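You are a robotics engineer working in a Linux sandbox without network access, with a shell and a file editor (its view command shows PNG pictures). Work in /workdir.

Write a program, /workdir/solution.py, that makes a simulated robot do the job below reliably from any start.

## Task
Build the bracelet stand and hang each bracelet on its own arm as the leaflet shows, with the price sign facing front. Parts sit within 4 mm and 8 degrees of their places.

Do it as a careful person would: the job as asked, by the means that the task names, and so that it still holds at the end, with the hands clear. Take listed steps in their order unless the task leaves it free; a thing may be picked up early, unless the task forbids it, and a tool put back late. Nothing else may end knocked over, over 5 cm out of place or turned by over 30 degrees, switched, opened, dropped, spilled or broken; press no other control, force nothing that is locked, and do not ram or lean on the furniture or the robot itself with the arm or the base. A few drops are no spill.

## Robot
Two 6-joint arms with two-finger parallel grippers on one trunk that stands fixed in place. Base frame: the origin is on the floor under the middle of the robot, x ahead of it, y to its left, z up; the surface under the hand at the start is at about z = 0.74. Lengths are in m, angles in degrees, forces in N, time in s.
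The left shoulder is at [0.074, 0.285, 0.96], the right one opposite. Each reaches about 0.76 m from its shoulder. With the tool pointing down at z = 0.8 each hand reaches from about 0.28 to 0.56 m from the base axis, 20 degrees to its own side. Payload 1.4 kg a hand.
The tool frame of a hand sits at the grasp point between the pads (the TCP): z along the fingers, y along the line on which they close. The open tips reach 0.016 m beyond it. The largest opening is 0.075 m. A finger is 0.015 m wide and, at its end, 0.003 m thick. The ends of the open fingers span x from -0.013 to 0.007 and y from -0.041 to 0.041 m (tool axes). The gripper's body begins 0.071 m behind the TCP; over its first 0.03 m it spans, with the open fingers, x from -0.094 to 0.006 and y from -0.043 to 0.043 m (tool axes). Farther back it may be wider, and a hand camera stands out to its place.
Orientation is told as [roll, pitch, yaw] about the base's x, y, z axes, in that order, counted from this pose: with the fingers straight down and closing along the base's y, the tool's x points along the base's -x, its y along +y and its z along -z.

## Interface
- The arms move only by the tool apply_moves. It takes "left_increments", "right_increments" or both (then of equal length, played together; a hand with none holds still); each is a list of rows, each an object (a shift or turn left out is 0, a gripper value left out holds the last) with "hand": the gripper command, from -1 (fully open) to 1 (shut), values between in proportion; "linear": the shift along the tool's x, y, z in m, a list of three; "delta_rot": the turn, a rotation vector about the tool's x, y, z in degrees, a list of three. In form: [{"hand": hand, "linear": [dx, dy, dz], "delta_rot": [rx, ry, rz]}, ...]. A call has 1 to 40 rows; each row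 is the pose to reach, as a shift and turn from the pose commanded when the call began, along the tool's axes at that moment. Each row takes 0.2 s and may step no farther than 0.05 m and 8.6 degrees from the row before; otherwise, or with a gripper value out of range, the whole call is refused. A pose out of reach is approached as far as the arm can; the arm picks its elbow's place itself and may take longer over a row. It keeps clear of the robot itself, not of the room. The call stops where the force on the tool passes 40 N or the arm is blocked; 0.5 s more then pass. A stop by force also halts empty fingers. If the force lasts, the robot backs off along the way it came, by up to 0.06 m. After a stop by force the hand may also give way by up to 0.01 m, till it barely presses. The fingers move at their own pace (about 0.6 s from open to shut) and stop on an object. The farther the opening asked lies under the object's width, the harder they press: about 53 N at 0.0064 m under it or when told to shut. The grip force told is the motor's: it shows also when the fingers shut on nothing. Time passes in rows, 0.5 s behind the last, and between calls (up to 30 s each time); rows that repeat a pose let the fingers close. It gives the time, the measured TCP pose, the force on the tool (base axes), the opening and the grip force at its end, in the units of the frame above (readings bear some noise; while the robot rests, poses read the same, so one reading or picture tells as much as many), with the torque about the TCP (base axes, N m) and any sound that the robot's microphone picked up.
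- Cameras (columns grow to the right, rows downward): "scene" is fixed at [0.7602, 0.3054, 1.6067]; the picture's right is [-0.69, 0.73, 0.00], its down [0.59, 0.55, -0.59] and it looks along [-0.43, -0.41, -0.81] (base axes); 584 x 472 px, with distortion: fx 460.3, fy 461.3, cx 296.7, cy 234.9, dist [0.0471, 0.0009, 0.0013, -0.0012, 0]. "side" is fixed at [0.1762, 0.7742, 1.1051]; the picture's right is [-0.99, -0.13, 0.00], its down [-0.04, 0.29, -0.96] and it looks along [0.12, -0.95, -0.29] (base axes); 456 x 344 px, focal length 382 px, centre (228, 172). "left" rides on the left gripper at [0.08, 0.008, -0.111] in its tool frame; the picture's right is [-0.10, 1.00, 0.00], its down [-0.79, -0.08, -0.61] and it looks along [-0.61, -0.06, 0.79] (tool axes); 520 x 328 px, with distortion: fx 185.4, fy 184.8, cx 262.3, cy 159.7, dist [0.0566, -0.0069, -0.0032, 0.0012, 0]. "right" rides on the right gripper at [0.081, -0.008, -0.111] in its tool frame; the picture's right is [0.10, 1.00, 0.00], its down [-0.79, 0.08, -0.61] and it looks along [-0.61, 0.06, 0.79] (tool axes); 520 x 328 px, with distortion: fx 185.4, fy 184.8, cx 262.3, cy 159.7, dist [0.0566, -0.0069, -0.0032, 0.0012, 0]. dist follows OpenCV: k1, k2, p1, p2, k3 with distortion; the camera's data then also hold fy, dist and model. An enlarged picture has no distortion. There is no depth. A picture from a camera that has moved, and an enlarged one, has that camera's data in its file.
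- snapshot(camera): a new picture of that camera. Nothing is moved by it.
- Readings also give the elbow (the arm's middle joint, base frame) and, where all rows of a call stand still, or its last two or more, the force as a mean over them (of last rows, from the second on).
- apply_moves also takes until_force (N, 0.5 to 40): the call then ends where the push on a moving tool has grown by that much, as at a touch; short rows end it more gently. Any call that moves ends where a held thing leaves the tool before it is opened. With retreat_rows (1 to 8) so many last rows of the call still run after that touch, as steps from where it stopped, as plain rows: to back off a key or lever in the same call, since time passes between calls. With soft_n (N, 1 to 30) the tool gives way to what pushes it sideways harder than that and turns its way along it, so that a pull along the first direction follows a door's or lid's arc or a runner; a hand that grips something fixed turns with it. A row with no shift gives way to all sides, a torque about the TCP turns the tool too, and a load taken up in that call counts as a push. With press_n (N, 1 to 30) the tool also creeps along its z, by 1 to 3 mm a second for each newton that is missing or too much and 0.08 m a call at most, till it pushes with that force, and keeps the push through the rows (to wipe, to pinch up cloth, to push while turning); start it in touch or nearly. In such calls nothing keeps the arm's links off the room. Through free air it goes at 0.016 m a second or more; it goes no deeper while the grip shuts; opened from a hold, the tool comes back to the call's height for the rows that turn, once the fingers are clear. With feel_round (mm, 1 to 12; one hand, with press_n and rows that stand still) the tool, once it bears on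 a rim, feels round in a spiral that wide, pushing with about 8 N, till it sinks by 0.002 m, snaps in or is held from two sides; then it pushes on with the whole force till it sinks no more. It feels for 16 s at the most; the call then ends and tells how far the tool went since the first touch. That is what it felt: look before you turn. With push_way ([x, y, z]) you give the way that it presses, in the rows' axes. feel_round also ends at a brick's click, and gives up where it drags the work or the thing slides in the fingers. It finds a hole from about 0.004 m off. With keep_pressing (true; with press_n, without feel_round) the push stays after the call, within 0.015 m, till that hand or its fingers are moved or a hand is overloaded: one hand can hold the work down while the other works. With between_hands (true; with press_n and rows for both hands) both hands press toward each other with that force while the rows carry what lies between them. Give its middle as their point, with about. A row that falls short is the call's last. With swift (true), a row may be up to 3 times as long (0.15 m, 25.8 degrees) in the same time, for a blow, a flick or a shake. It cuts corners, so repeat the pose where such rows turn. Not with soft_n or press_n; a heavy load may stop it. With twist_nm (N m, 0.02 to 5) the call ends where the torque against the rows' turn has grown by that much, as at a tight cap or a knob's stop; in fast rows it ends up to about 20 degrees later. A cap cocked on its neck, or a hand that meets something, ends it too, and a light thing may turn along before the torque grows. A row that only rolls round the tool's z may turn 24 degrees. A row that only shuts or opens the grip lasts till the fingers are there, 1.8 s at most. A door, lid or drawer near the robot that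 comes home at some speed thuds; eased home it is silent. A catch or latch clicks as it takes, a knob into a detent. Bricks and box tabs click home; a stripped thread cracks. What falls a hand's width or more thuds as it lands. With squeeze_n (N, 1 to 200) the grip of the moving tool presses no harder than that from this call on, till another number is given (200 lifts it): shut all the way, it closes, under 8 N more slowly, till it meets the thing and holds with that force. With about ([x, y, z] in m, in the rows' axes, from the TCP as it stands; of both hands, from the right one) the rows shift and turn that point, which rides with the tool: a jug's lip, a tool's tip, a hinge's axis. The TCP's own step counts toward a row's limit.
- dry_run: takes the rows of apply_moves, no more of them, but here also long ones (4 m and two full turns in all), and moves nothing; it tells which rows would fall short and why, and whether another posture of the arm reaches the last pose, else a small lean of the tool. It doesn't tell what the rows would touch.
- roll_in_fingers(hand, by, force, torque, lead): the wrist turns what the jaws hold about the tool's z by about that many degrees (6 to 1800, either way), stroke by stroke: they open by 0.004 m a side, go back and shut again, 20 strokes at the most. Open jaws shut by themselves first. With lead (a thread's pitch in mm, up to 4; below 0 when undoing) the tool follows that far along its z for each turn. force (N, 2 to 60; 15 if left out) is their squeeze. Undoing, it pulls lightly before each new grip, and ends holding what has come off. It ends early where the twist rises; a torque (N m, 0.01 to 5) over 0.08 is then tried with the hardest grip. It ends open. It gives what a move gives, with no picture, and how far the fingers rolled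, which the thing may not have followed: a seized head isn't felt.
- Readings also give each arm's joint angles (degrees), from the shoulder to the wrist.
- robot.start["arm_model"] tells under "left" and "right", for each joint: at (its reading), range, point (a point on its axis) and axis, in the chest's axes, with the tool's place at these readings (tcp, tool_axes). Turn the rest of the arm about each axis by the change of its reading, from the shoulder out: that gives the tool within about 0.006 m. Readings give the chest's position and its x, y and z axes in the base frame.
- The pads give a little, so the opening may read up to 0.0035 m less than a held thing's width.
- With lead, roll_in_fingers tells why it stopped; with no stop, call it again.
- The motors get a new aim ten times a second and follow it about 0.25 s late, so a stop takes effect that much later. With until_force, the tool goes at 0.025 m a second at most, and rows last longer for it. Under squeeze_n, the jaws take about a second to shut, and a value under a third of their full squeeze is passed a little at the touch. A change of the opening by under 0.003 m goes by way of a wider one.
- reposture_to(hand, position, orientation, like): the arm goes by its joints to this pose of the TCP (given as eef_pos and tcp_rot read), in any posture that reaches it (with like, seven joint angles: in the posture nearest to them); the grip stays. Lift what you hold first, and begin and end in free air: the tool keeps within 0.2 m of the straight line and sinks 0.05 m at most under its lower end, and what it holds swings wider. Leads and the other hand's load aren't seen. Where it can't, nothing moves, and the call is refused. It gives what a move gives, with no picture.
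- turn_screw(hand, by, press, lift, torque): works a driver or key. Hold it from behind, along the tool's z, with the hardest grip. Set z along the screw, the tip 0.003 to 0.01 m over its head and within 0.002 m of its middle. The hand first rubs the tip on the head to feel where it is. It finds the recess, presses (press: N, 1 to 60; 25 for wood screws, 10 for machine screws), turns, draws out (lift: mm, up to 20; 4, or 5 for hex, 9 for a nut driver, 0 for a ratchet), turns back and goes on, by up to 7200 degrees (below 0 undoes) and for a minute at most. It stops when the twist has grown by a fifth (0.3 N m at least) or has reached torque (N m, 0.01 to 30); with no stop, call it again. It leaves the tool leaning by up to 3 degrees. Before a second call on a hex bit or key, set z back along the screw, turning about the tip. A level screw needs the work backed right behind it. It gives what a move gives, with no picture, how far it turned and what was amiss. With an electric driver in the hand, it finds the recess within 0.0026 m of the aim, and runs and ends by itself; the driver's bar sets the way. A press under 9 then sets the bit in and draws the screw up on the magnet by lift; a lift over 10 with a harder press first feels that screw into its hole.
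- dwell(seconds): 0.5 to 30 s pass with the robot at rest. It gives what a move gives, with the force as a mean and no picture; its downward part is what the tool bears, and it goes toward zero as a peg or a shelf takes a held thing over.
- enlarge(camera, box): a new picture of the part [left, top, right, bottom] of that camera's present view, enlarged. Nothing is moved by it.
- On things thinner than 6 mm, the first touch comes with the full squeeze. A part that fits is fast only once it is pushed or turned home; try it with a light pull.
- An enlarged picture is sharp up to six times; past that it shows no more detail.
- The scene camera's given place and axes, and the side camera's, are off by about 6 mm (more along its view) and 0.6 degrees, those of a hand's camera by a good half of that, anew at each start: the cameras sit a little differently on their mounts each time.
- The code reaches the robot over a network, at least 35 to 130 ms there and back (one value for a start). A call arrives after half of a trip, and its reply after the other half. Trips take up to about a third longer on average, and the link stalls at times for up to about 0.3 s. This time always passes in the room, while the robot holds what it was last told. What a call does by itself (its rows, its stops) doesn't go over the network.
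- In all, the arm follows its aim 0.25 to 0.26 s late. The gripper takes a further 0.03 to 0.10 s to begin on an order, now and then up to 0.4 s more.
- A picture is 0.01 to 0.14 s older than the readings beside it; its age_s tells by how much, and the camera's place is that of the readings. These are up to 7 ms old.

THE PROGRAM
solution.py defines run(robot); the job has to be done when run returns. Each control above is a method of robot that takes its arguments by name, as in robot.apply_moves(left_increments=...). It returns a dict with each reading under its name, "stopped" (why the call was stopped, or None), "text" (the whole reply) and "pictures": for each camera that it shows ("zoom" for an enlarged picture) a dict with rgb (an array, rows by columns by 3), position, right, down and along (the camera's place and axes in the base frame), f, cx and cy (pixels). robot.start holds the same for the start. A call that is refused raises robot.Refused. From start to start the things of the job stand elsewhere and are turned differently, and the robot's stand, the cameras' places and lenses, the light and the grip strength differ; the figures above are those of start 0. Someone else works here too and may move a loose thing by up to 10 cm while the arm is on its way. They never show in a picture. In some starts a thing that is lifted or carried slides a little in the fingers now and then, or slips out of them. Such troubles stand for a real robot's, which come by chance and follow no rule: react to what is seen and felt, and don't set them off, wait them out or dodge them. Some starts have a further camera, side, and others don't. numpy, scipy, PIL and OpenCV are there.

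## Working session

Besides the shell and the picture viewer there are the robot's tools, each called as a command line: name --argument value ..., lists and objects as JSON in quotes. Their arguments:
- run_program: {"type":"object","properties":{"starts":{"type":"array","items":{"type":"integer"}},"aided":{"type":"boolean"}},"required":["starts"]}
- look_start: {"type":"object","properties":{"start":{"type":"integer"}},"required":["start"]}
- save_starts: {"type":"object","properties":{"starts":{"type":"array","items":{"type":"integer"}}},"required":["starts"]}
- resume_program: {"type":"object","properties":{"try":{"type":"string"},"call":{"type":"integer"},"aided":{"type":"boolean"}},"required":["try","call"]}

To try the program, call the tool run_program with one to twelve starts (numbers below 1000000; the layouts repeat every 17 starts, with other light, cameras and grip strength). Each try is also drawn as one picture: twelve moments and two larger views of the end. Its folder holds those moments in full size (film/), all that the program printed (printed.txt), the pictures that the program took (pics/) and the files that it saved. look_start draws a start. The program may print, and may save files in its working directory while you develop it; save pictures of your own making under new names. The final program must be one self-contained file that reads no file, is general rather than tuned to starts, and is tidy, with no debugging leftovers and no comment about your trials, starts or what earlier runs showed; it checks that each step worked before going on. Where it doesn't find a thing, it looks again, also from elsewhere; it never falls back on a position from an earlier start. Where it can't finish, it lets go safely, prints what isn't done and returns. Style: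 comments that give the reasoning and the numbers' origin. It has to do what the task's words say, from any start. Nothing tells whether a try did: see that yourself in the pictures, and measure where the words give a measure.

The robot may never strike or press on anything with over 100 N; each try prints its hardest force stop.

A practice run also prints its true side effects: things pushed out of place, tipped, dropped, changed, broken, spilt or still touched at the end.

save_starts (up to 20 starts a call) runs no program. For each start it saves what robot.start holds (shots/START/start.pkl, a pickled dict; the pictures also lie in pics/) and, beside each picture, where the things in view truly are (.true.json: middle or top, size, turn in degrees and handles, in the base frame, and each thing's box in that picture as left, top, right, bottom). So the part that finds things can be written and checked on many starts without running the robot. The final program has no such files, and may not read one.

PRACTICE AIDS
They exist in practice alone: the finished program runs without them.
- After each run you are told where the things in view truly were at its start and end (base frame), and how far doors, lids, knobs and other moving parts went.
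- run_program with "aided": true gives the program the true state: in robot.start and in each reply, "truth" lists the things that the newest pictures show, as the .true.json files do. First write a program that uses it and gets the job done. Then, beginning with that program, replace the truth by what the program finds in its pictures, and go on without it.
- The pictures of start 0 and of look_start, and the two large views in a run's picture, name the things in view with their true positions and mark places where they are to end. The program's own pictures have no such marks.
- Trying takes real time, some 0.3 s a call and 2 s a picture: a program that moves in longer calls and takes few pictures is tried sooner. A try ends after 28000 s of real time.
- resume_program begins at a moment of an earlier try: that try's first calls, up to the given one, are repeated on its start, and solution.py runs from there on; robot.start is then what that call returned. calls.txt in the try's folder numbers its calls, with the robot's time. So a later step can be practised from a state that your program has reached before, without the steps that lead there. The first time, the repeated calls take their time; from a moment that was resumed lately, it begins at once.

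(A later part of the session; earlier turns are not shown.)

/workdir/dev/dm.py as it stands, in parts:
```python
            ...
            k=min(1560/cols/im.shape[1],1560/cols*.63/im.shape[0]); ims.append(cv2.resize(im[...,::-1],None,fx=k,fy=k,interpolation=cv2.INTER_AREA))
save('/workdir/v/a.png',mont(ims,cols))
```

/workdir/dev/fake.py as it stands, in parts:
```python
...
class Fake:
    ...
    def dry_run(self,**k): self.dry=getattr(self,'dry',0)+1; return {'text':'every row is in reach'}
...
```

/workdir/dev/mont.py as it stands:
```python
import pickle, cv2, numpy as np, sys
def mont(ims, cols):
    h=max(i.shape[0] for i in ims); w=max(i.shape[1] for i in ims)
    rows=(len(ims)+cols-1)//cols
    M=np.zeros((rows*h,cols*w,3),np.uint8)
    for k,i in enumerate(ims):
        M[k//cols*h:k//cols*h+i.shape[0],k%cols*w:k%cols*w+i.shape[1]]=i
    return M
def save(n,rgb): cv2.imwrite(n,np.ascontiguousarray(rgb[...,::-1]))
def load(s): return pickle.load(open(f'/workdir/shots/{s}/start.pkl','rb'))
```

```bash
cd /workdir; cat > dev/lg.sh <<'E'
#!/bin/bash
# lg.sh RUN from to  : condensed log between two call numbers
grep -v '^  slide\|wiggled\|nudge\|^  >>.*dry_run.*every\|pushed\|offset\|doubt\|RECOVER\|along' /workdir/runs/$1*/log.txt | awk -v a=$2 -v b=$3 '{ if (match($0,/(^| )c[0-9]+ /)) {s=substr($0,RSTART,RLENGTH); gsub(/[ c]/,"",s); c=s+0} else if ($1=="checkpoint") c=$2+0; if (c>=a && c<=b && $1!="checkpoint") print }' | cut -c1-${4:-125}
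E
chmod +x dev/lg.sh; dev/lg.sh 039_start119 183 610 | grep -v 'go_and_see\|True [01]\.[89]\|True 1.00\|f191  ' | head -110
```

```text
plug c183 t423 cpu29 right cost 0.3 at [46.3  0.7 34.5] bar
  >> 184 apply_moves ['heard: thud']
DROP bar at [ 437.2 -215.5 1036.6]
Trying again: right arm: DROP bar
   seek bar 0.96 [ 459.4 -231.3  756.6] False
   seek bar 0.95 [358.1  84.1 756.5] False
   seek bar 0.93 [383.6 249.3 756.3] True
find_socket c221 t509 cpu38 bar
   side 2 scene 0.95
   side 3 scene 0.36
pick c222 t509 cpu39 right cost 3.1 at [ 47.7  -0.  -11.7] bar
take_over c232 t540 cpu40 left cost 1.5 at [ 35.8  -0.  -13.1] bar
  >> 236 dry_run ['left hand would fall short: row 28 (row 28: joint 4 at its end (1 is at the shoulder); short by 0.017 m an
Trying again: the left arm would meet the robot's body
take_over c256 t594 cpu42 left cost 1.6 at [ 43.8  -0.  -18. ] bar
plug c270 t628 cpu42 left cost 0.1 at [ 44.8  -0.3 -19.4] bar
  >> 272 apply_moves ['heard: thud']
DROP bar at [ 433.4 -189.  1044. ]
Trying again: left arm: DROP bar
   seek bar 0.49 [ 472.  -216.   756.5] False
   seek bar 0.94 [385.2 247.3 756.3] True
  p64 c307 scene f1646  +2/2
   seek bar 0.37 [ 472.  -216.   756.5] False
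   seek bar 0.33 [ 472.  -216.   756.5] False
   seek bar 0.31 [ 472.  -216.   756.5] False
  p67 c312 scene f1719  +1/1
   seek bar 0.22 [ 472.  -216.   756.5] False
   seek bar 0.21 [ 472.  -216.   756.5] False
  p69 c315 scene f1657  +2/2
   seek bar 0.21 [ 472.  -216.   756.5] False
   seek bar 0.20 [ 472.  -216.   756.5] False
find_socket c317 t808 cpu119 bar
  p71 c318 scene f2434 bar False 0.00/0.00/0 moved 0.0/0.0 
  p73 c321 right f376 bar False 0.00/0.00/0 moved 0.0/0.0 
  p75 c326 left f439 bar False 0.00/0.00/0 moved 0.0/0.0 
  p77 c331 right f370 bar False 0.00/0.00/0 moved 0.0/0.0 
  p79 c335 left f587 bar False 0.00/0.00/0 moved 0.0/0.0 
  p81 c341 right f400 bar False 0.00/0.00/0 moved 0.0/0.0 
  p83 c347 left f455 bar False 0.00/0.00/0 moved 0.0/0.0 
pick c347 t918 cpu124 right cost 2.0 at [-0.6  0.   9. ] bar
  p84 c351 right f191 bar False 0.00/0.00/0 moved 1.3/0.2 +2/2
  p85 c352 right f358 bar False 0.00/0.00/0 moved 0.4/0.1 +2/2
  p86 c353 scene f2137 bar False 0.00/0.00/0 moved 0.2/0.0 +2/2
  p88 c356 left f388 bar False 0.00/0.00/0 moved 1.2/0.2 +2/2
Trying again: the bar is not in its place
   seek bar 0.60 [ 473.6 -211.6  756.5] True
find_socket c392 t1033 cpu136 bar
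  p89 c393 scene f2434 bar False 0.00/0.00/0 moved 0.0/0.0 
  p91 c396 right f434 bar False 0.00/0.00/0 moved 0.0/0.0 
  >> 398 dry_run ["left hand would fall short: row 34 (row 34: the arm can't take that pose from this posture; short by 0.029
  >> 399 dry_run ["left hand would fall short: row 32 (row 32: the arm can't take that pose from this posture; short by 0.039
  >> 400 dry_run ['left hand would fall short: row 28, 29, 30, 31, 32, 33, 34, 35, 36, 37, 38, 39 (row 28: joint 4 at its end
  p93 c403 right f381 bar False 0.00/0.00/0 moved 0.0/0.0 
  p95 c410 left f390 bar True 0.68/0.46/185 moved 1.6/0.5 
   side 3 left 1.01
pick c410 t1084 cpu139 right cost 2.8 at [-0.4 -0.   8.9] bar
  p96 c414 right f191 bar False 0.00/0.00/0 moved 1.7/0.1 +2/2
  p97 c415 right f317 bar False 0.00/0.00/0 moved 0.4/0.1 +2/2
  p98 c416 scene f2099 bar False 0.00/0.00/0 moved 0.1/0.0 +1/2
  p100 c419 left f370 bar False 0.00/0.00/0 moved 0.4/0.1 +2/2
Trying again: the bar is not in its place
  >> 433 dry_run ['left hand would fall short: row 12, 14 (row 12: joint 4 at its end (1 is at the shoulder); short by 0.003 
   seek bar 0.58 [ 470.5 -205.8  756.5] True
pick c449 t1191 cpu149 left cost 2.1 at [0.3 0.  8.5] bar
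plug c460 t1220 cpu149 left cost 1.1 at [-0.6 -0.3  9.4] bar
DROP bar at [404.2  59.1 870.8]
Trying again: left arm: DROP bar
  >> 472 dry_run ['left hand would fall short: row 16, 18, 19, 20, 21 (row 16: joint 4 at its end (1 is at the shoulder); sho
   seek bar 0.93 [406.2  85.9 756.5] False
   seek bar 0.95 [359.5  79.7 756.3] True
   seek bar 0.57 [ 471.6 -206.2  763.7] False
  p105 c497 scene f1657  +2/2
   seek bar 0.45 [ 472.4 -207.5  764.7] False
   seek bar 0.46 [ 472.2 -207.7  765. ] False
   seek bar 0.35 [ 472.  -207.7  765. ] False
  p108 c502 scene f1646  +2/2
   seek bar 0.31 [ 472.  -207.7  765. ] False
   seek bar 0.33 [ 472.  -207.7  765. ] False
  p110 c505 scene f1553  +1/1
   seek bar 0.33 [ 472.  -207.7  765. ] False
   seek bar 0.32 [ 472.  -207.7  765. ] False
find_socket c507 t1400 cpu225 bar
  p112 c508 scene f2410 bar False 0.00/0.00/0 moved 0.0/0.0 
  p114 c511 right f458 bar False 0.00/0.00/0 moved 0.0/0.0 
  p116 c515 left f489 bar False 0.00/0.00/0 moved 0.0/0.0 
  p118 c520 right f299 bar False 0.00/0.00/0 moved 0.0/0.0 
  p120 c525 left f467 bar False 0.00/0.00/0 moved 0.0/0.0 
  p122 c529 right f395 bar False 0.00/0.00/0 moved 0.0/0.0 
  p124 c533 left f434 bar False 0.00/0.00/0 moved 0.0/0.0 
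pick c533 t1502 cpu231 right cost 2.5 at [-0.4  0.   8.9] bar
  p125 c536 right f191 bar False 0.00/0.00/0 moved 0.7/0.2 +2/2
  p126 c537 right f332 bar False 0.00/0.00/0 moved 0.2/0.1 +2/2
  p128 c541 left f352 bar False 0.00/0.00/0 moved 0.7/0.3 +2/2
Trying again: the bar is not in its place
  >> 556 dry_run ['left hand would fall short: row 32 (row 32: joint 4, 6 at its end (1 is at the shoulder); short by 0.002 m
   seek bar 0.55 [ 472.  -207.7  765. ] True
find_socket c570 t1606 cpu239 bar
  p129 c571 scene f2410 bar False 0.00/0.00/0 moved 0.0/0.0 
  p131 c575 right f460 bar False 0.00/0.00/0 moved 0.0/0.0 
  p133 c581 left f486 bar False 0.00/0.00/0 moved 0.0/0.0 
  p135 c586 right f334 bar False 0.00/0.00/0 moved 0.0/0.0 
  p137 c590 left f424 bar False 0.00/0.00/0 moved 0.0/0.0 
  p139 c594 right f525 bar False 0.00/0.00/0 moved 0.0/0.0 
  p141 c599 left f447 bar False 0.00/0.00/0 moved 0.0/0.0 
pick c599 t1716 cpu244 right cost 2.7 at [-0.4 -0.   8.9] bar
  p142 c602 right f191 bar False 0.00/0.00/0 moved 1.4/0.6 +2/2
  p143 c603 right f319 bar False 0.00/0.00/0 moved 0.4/0.1 +2/2
  p145 c607 left f407 bar False 0.00/0.00/0 moved 0.5/0.2 +2/2
Trying again: the bar is not in its place
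Not in place: bar, bar, cone
```

```bash
cd /workdir/dev; ls ../runs/039_start119/film | head -30; python - <<'E'
import cv2,glob
from mont import mont,save
ims=[]
for s in (119,120,121,122,123,126):
    f=sorted(glob.glob(f'/workdir/runs/039_start{s}/pics/*scene*.png'))[-1]; im=cv2.imread(f); print(f,im.shape)
    im=cv2.resize(im[120:440,40:560],None,fx=1,fy=1); cv2.putText(im,str(s),(4,16),0,.6,(255,255,255),2); ims.append(im[...,::-1])
save('/workdir/v/a.png',mont(ims,3))
E
```

```text
00_0s.png
01_48s.png
02_114s.png
03_165s.png
04_246s.png
05_408s.png
06_582s.png
07_917s.png
08_1079s.png
09_1271s.png
10_1595s.png
11_1761s.png
/workdir/runs/039_start119/pics/670_scene.png (472, 584, 3)
/workdir/runs/039_start120/pics/524_scene.png (472, 584, 3)
/workdir/runs/039_start121/pics/647_scene.png (472, 584, 3)
/workdir/runs/039_start122/pics/478_scene.png (472, 584, 3)
/workdir/runs/039_start123/pics/773_scene.png (472, 584, 3)
/workdir/runs/039_start126/pics/312_scene.png (472, 584, 3)
```

View /workdir/v/a.png

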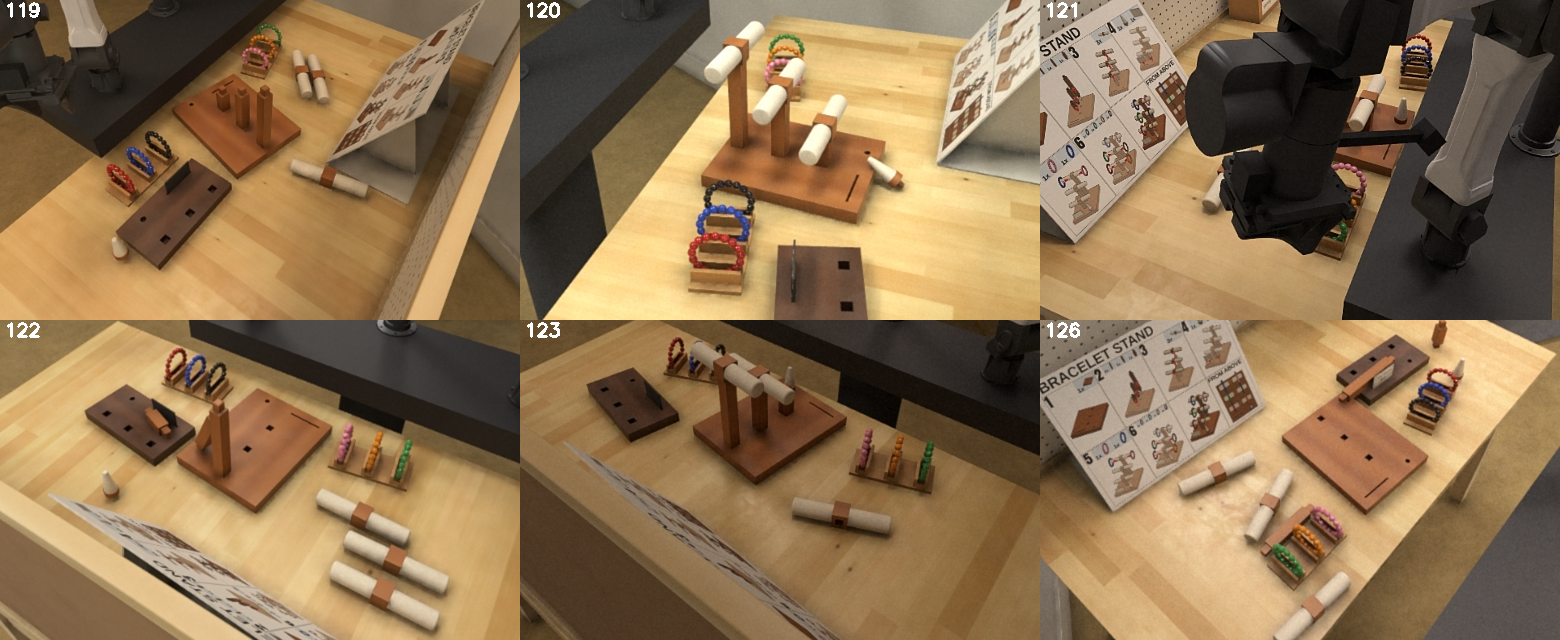

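```bash
cd /workdir; F='go_and_see\|True [01]\.[89]\|True 1.00\|f191  \|f1[0-9][0-9][0-9]  '; echo 123; dev/lg.sh 039_start123 328 620 | grep -v "$F" | head -50; echo 128;  dev/lg.sh 039_start128 199 345 | grep  'side\|seek\|Try\|pick\|plug\|take'; grep -h 'side [0-9]' runs/039*/log.txt | awk '{printf "%s:%s ",$3,$4}'
```

```text
123
  >> 357 dry_run ['right hand would fall short: row 12, 13, 14, 15, 16 (row 12: joint 4 at its end (1 is at the shoulder); sh
   seek bar 0.43 [267.9 -34.8 805.9] False
   seek bar 0.35 [267.9 -34.8 805.9] False
   seek bar 0.30 [267.9 -34.8 805.9] False
   seek bar 0.41 [180.1 -90.6 771.8] False
   seek bar 0.43 [179.7 -91.7 772.1] False
  p94 c368 scene f2075  +1/1
   seek bar 0.46 [179.2 -92.1 772.4] False
   seek bar 0.45 [185.6 -89.5 769.7] False
   seek bar 0.36 [185.6 -89.5 769.7] False
   seek bar 0.39 [185.6 -89.5 769.7] False
find_socket c374 t925 cpu113 bar
  p98 c375 scene f2930 bar False 0.00/0.00/0 moved 0.0/0.0 
  p100 c379 right f360 bar False 0.00/0.00/0 moved 0.0/0.0 
  p102 c384 left f405 bar False 0.00/0.00/0 moved 0.0/0.0 
  p104 c389 right f434 bar False 0.00/0.00/0 moved 0.0/0.0 
  p106 c394 left f446 bar False 0.00/0.00/0 moved 0.0/0.0 
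  p108 c398 right f379 bar False 0.00/0.00/0 moved 0.0/0.0 
  p110 c403 left f368 bar False 0.00/0.00/0 moved 0.0/0.0 
pick c403 t1039 cpu119 right cost 2.7 at [25.1 -0.  14.5] bar
  p111 c409 right f191 bar False 0.00/0.00/0 moved 0.9/0.2 +1/1
  p112 c410 right f337 bar False 0.00/0.00/0 moved 0.9/0.1 +1/1
  p113 c411 scene f2868 bar False 0.00/0.00/0 moved 0.0/0.0 +0/1
  p115 c414 left f429 bar False 0.00/0.00/0 moved 0.8/0.2 +1/1
Trying again: the bar is not in its place
   seek bar 0.88 [305.9 -30.  781.7] False
find_socket c446 t1148 cpu127 bar
   side 2 right 0.90
   side 1 left 0.89
pick c469 t1220 cpu129 right cost 3.0 at [41.  -0.   5.9] bar
plug c481 t1253 cpu130 right cost 0.4 at [41.3  0.2  7. ] bar
   lowered [-1.  -0.2 17.4]
   lowered [-0.4 -0.  16.2]
Trying again: the bar does not enter its joint
  >> 523 dry_run ['right hand would fall short: row 10, 11 (row 10: joint 4 at its end (1 is at the shoulder); short by 0.012
Trying again: the right arm would meet the robot's body
find_socket c542 t1430 cpu133 bar
   side 0 scene 0.94
take_over c553 t1452 cpu134 left cost 1.3 at [-37.2  -0.   23.9] bar
plug c569 t1499 cpu134 left cost 0.0 at [-38.4  -0.   24.2] bar
   lowered [-0.1 -0.2 17.3]
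   lowered [ 0.2  0.  17.6]
Trying again: the bar does not enter its joint
128
   seek bar 0.92 [563.4  10.9 756.5] False
   seek bar 0.95 [500.3 272.3 756.5] False
   side 1 scene 0.97
   side 2 scene 1.00
pick c238 t583 cpu34 left cost 3.1 at [-30.5  -0.   34.2] bar
plug c249 t613 cpu35 left cost 0.2 at [-29.5  -0.   33.8] bar
Trying again: the bar does not enter its joint
   side 2 right 0.12
take_over c320 t806 cpu39 right cost 1.4 at [36.9  0.  -1.3] bar
plug c336 t852 cpu40 right cost 0.1 at [37.3  0.1 -1.1] bar
scene:0.95 scene:0.36 left:1.01 right:0.90 left:0.89 scene:0.94 left:0.94 left:0.95 left:1.01 left:0.93 left:0.94 scene:0.97 left:0.97 left:0.98 scene:0.97 scene:1.00 right:0.12 scene:1.00 scene:1.03 scene:0.38 scene:0.96 
```

```bash
cd /workdir; F='go_and_see\|True [01]\.[89]\|True 1.00\|f191  \|f1[0-9][0-9][0-9]  \|f2[0-9][0-9][0-9]  '; for a in "120 311 470" "121 89 200" "122 89 185" "122 339 420" "126 49 120" "126 204 270" "124 309 470" "128 451 600"; do set -- $a; echo == $1; dev/lg.sh 039_start$1 $2 $3 100 | grep -v "$F" | uniq | head -22; done
```

```text
== 120
   seek cone 0.94 [644.8  44.9 744.2] False
pick c340 t832 cpu56 left cost 25.2 at [-19.   -0.   48.7] cone
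Trying again: left arm: no free way
   seek cone 0.91 [644.6  45.  744. ] True
Trying again: the cone has no grasp that brings it to its place
   seek cone 0.87 [644.4  45.1 744. ] True
Trying again: the cone has no grasp that brings it to its place
   seek cone 0.93 [644.3  45.  743.8] True
Trying again: the cone has no grasp that brings it to its place
   seek cone 0.92 [644.8  44.4 744.4] True
The stand is built and the bracelets hang on it.
truth: BAD cone [-41.3 -38.5 -26. ] 0
short:29 [c80 p15 right arm: DROP medium post] medium:59 tall:34 bar:37 bar:29 bar:30 [c312 p91 left
== 121
   seek medium post 0.63 [ 225.4 -296.2  740. ] False
   seek medium post 0.60 [258.4 222.1 740. ] False
   seek medium post 0.59 [258.1 221.6 740. ] False
   seek medium post 0.62 [258.3 221.3 740. ] False
   seek medium post 0.59 [258.3 221.7 740. ] False
   seek medium post 0.60 [633.9 120.4 740. ] False
pick c140 t391 cpu61 left cost 3.3 at [63.4 -0.  43.3] medium post
  p26 c144 left f240 medium post False 0.00/0.00/0 moved 1.5/0.1 +1/1
  p27 c145 scene f2096 medium post False 0.00/0.00/0 moved 1.3/0.1 +1/1
  p29 c148 right f349 medium post False 0.00/0.00/0 moved 0.7/0.1 +1/1
Trying again: the medium post is not in its place
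   seek medium post 0.67 [636.7 125.5 740.1] True
pick c187 t502 cpu73 left cost 6.7 at [59.8  0.  42.9] medium post
  p30 c189 left f191 medium post False 0.00/0.00/0 moved 0.0/0.0 +1/1
  p31 c190 left f332 medium post False 0.00/0.00/0 moved 0.0/0.0 +0/1
  p32 c191 scene f2112 medium post False 0.00/0.00/0 moved 0.5/0.0 +1/1
  p34 c194 right f405 medium post False 0.00/0.00/0 moved 0.7/0.1 +1/1
Trying again: the medium post is not in its place
   seek medium post 0.51 [182.4 -48.7 775.1] False
== 122
   seek medium post 0.57 [ 416.7 -221.5  769.1] False
   seek medium post 0.47 [ 389.3 -221.7  772.1] False
   seek medium post 0.38 [ 385.  -225.1  769.4] False
   seek medium post 0.25 [ 385.  -225.1  769.4] False
   seek medium post 0.39 [ 381.  -225.1  769.4] False
   seek medium post 0.23 [ 381.  -225.1  769.4] False
   seek medium post 0.25 [ 381.  -225.1  769.4] False
   seek medium post 0.85 [ 447.7 -206.8  752. ] False
Trying again: the medium post has no grasp that brings it to its place
   seek medium post 0.41 [ 410.1 -216.3  768.7] False
   seek medium post 0.58 [ 418.7 -227.6  770.5] False
   seek medium post 0.42 [ 418.5 -224.1  770.2] False
   seek medium post 0.35 [ 387.8 -221.7  768.1] False
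   seek medium post 0.35 [ 387.1 -220.5  768.2] False
   seek medium post 0.33 [ 385.  -225.1  769.4] False
   seek medium post 0.30 [ 385.  -225.1  769.4] False
   seek medium post 0.20 [ 385.  -225.1  769.4] False
   seek medium post 0.40 [ 385.  -225.1  769.4] False
pick c173 t545 cpu156 right cost 0.5 at [45.4  0.   8.7] medium post
  p33 c175 right f191 medium post False 0.00/0.00/0 moved 0.9/0.2 +3/3
  p34 c176 right f319 medium post False 0.00/0.00/0 moved 0.3/0.1 +3/4
  p35 c177 scene f2970 medium post False 0.00/0.00/0 moved 0.3/0.0 +4/4
== 122
   seek medium post 0.38 [ 388.  -220.   767.6] True
   seek short post 0.89 [ 408.5 -360.6  776.9] False
   seek medium post 0.38 [ 387.5 -219.1  767.4] True
   seek medium post 0.31 [ 386.9 -219.6  767.7] True
   seek medium post 0.36 [ 387.3 -220.9  767.8] True
   seek medium post 0.33 [ 387.3 -220.9  767.8] True
   seek medium post 0.38 [ 387.3 -220.9  767.8] True
   seek medium post 0.42 [ 387.3 -220.9  767.8] True
   seek medium post 0.39 [ 387.3 -220.9  767.8] True
Trying again: the short post has no grasp that brings it to its place
   seek medium post 0.32 [ 387.1 -221.5  768.1] True
   seek short post 0.92 [ 408.7 -360.3  776.9] True
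   seek medium post 0.38 [ 387.6 -222.2  768.1] True
   seek medium post 0.35 [ 389.4 -222.4  767.4] True
   seek medium post 0.38 [ 388.5 -224.   768.1] True
   seek medium post 0.37 [ 388.9 -224.4  768. ] True
   seek medium post 0.33 [ 388.9 -224.4  768. ] True
   seek medium post 0.32 [ 388.9 -224.4  768. ] True
   seek medium post 0.35 [ 388.9 -224.4  768. ] True
   seek medium post 0.34 [ 388.9 -224.4  768. ] True
Trying again: the short post has no grasp that brings it to its place
Not in place: short post, bar, bar, cone
== 126
   seek tall post 0.92 [ 608.3 -222.6  777. ] False
Trying again: the tall post has no grasp that brings it to its place
   seek tall post 0.91 [ 608.9 -222.7  777. ] True
Trying again: the tall post has no grasp that brings it to its place
   seek tall post 0.91 [ 609.5 -221.9  777. ] True
== 126
set_down c223 t590 cpu44 right
  TRUTH 229 medium post [-3. -1. -3. -9.]
  TRUTH 229 pink stone bracelet [-1.  3.  0.  0.]
pick c229 t611 cpu45 right cost 0.0 at [74.5  0.  61.6] medium post
  p10 c231 right f191 medium post False 0.00/0.00/0 moved 2.3/0.3 +3/4
  p11 c232 right f348 medium post False 0.00/0.00/0 moved 0.8/0.2 +3/4
  p12 c233 scene f2397 medium post False 0.00/0.00/0 moved 0.7/0.1 +3/4
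  p14 c236 left f292 medium post False 0.00/0.00/0 moved 0.2/0.1 +3/4
Trying again: the medium post is not in its place
   seek medium post 0.94 [486.4 168.9 752. ] False
Trying again: the medium post has no grasp that brings it to its place
Not in place: medium post, short post, bar, bar, cone
truth: BAD short post [410.1 133.3 -8. ] -30 BAD medium post [-241.3 -77.5 -68. ] 4 BAD tall post [1
[c50 p4 right arm: DROP tall post] [c82 p4 the tall post has no grasp that brings it to its place] [
== 124
   seek cone 0.77 [ 449.7 -314.5  744.3] False
pick c336 t872 cpu38 right cost 5.2 at [-24.6  -0.   13.7] cone
  p96 c340 right f321 cone False 0.00/0.00/0 moved 1.5/0.1 +4/5
  p98 c344 left f378 cone False 0.00/0.00/0 moved 0.3/0.1 +5/5
Trying again: the cone is not in its place
   seek cone 0.79 [ 448.9 -316.5  744.7] True
pick c375 t990 cpu47 right cost 4.7 at [-23.3   0.   17.2] cone
  p100 c379 right f329 cone False 0.00/0.00/0 moved 0.2/0.1 +3/5
  p102 c383 left f476 cone False 0.00/0.00/0 moved 0.5/0.1 +4/5
Trying again: the cone is not in its place
   seek cone 0.82 [ 447.9 -317.7  747.3] True
pick c415 t1111 cpu65 right cost 5.5 at [-24.8  -0.   12.7] cone
  p103 c417 right f191 cone True 0.76/0.68/63 moved 1.5/2.2 +4/5
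  p104 c419 right f309 cone False 0.00/0.00/0 moved 1.9/0.2 +4/5
  p106 c423 left f554 cone False 0.00/0.00/0 moved 0.9/0.2 +4/5
Trying again: the cone is not in its place
   seek cone 0.83 [ 439.9 -319.2  764.7] False
pick c455 t1235 cpu94 right cost 13.2 at [-42.3  -0.   44.7] cone
  p108 c460 right f450 cone True 0.74/0.72/87 moved 0.5/2.0 +4/5
plug c466 t1288 cpu95 right cost 0.4 at [-22.4   0.9  42.9] cone
== 128
   seek cone 0.43 [508.6 -24.2 758.5] False
   seek cone 0.31 [508.6 -24.2 758.5] False
   seek cone 0.34 [508.6 -24.2 758.5] False
   seek cone 0.30 [508.6 -24.2 758.5] False
   seek cone 0.28 [508.6 -24.2 758.5] False
   seek cone 0.26 [508.6 -24.2 758.5] False
   seek cone 0.29 [508.6 -24.2 758.5] False
Trying again: the cone has no grasp that brings it to its place
   seek cone 0.40 [514.3 -16.9 758.5] False
   seek cone 0.32 [508.6 -24.2 758.5] True
   seek cone 0.36 [514.2 -17.  758.5] False
   seek cone 0.38 [514.2 -17.3 758.5] False
   seek cone 0.32 [508.6 -24.2 758.5] True
   seek cone 0.24 [508.6 -24.2 758.5] True
   seek cone 0.28 [508.6 -24.2 758.5] True
   seek cone 0.29 [508.6 -24.2 758.5] True
Trying again: the cone has no grasp that brings it to its place
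   seek cone 0.38 [508.6 -20.2 758.5] True
   seek cone 0.23 [508.6 -20.2 758.5] True
   seek cone 0.31 [514.4 -18.  758.5] False
   seek cone 0.94 [ 329.6 -171.2  740. ] False
pick c577 t1675 cpu282 right cost 1.9 at [25.2 -0.  57.1] cone
```

```bash
cd /workdir; grep -h -A6 '^pick.*sign' runs/03[678]*/log.txt | grep '^pick' | awk '{print $7,$9,$10,$11,$12}' | tr '\n' ';'; echo; grep -h '^pick' runs/03[678]*/log.txt | awk '$7>6{print $7,$(NF-1),$NF}' | tr '\n' ';'
```

```text
1.3 [13.5 0. 41.6] sign;8.9 [23.1 5.9 22.6] sign;1.1 [17. -0. 41.5] sign;1.1 [14.4 -0. 43.5] sign;4.0 [ 3.8 -0. 50.9];0.6 [18.4 -0. 41.4] sign;2.2 [12.6 0.2 45.3] sign;2.4 [17.4 -0. 49.4] sign;0.6 [19. -0. 43.5] sign;1.1 [12.1 0. 45.2] sign;2.4 [13.9 -0. 41.3] sign;2.2 [12.6 -0. 45.4] sign;3.3 [11.5 -0. 51.6] sign;0.5 [13.5 -0. 45.5] sign;0.6 [ 9.3 -0. 43.2];1.0 [ 9.5 -0. 45.9];3.7 [17.4 -0. 43. ];2.2 [12.8 -0. 43.4] sign;1.2 [10.3 -0. 47. ];2.6 [10.1 -0. 49.1] sign;
8.0 9.7] pink;15.4 16.7] blue;8.9 22.6] sign;12.1 54.6] bar;6.8 31.6] orange;24.7 26.8] orange;15.1 37.1] red;11.3 ] green;10.4 41.6] green;7.0 26.6] bar;14.8 10.7] cone;8.9 32.4] cone;11.2 56.1] bar;17.8 18.7] bar;20.5 37.3] orange;
```

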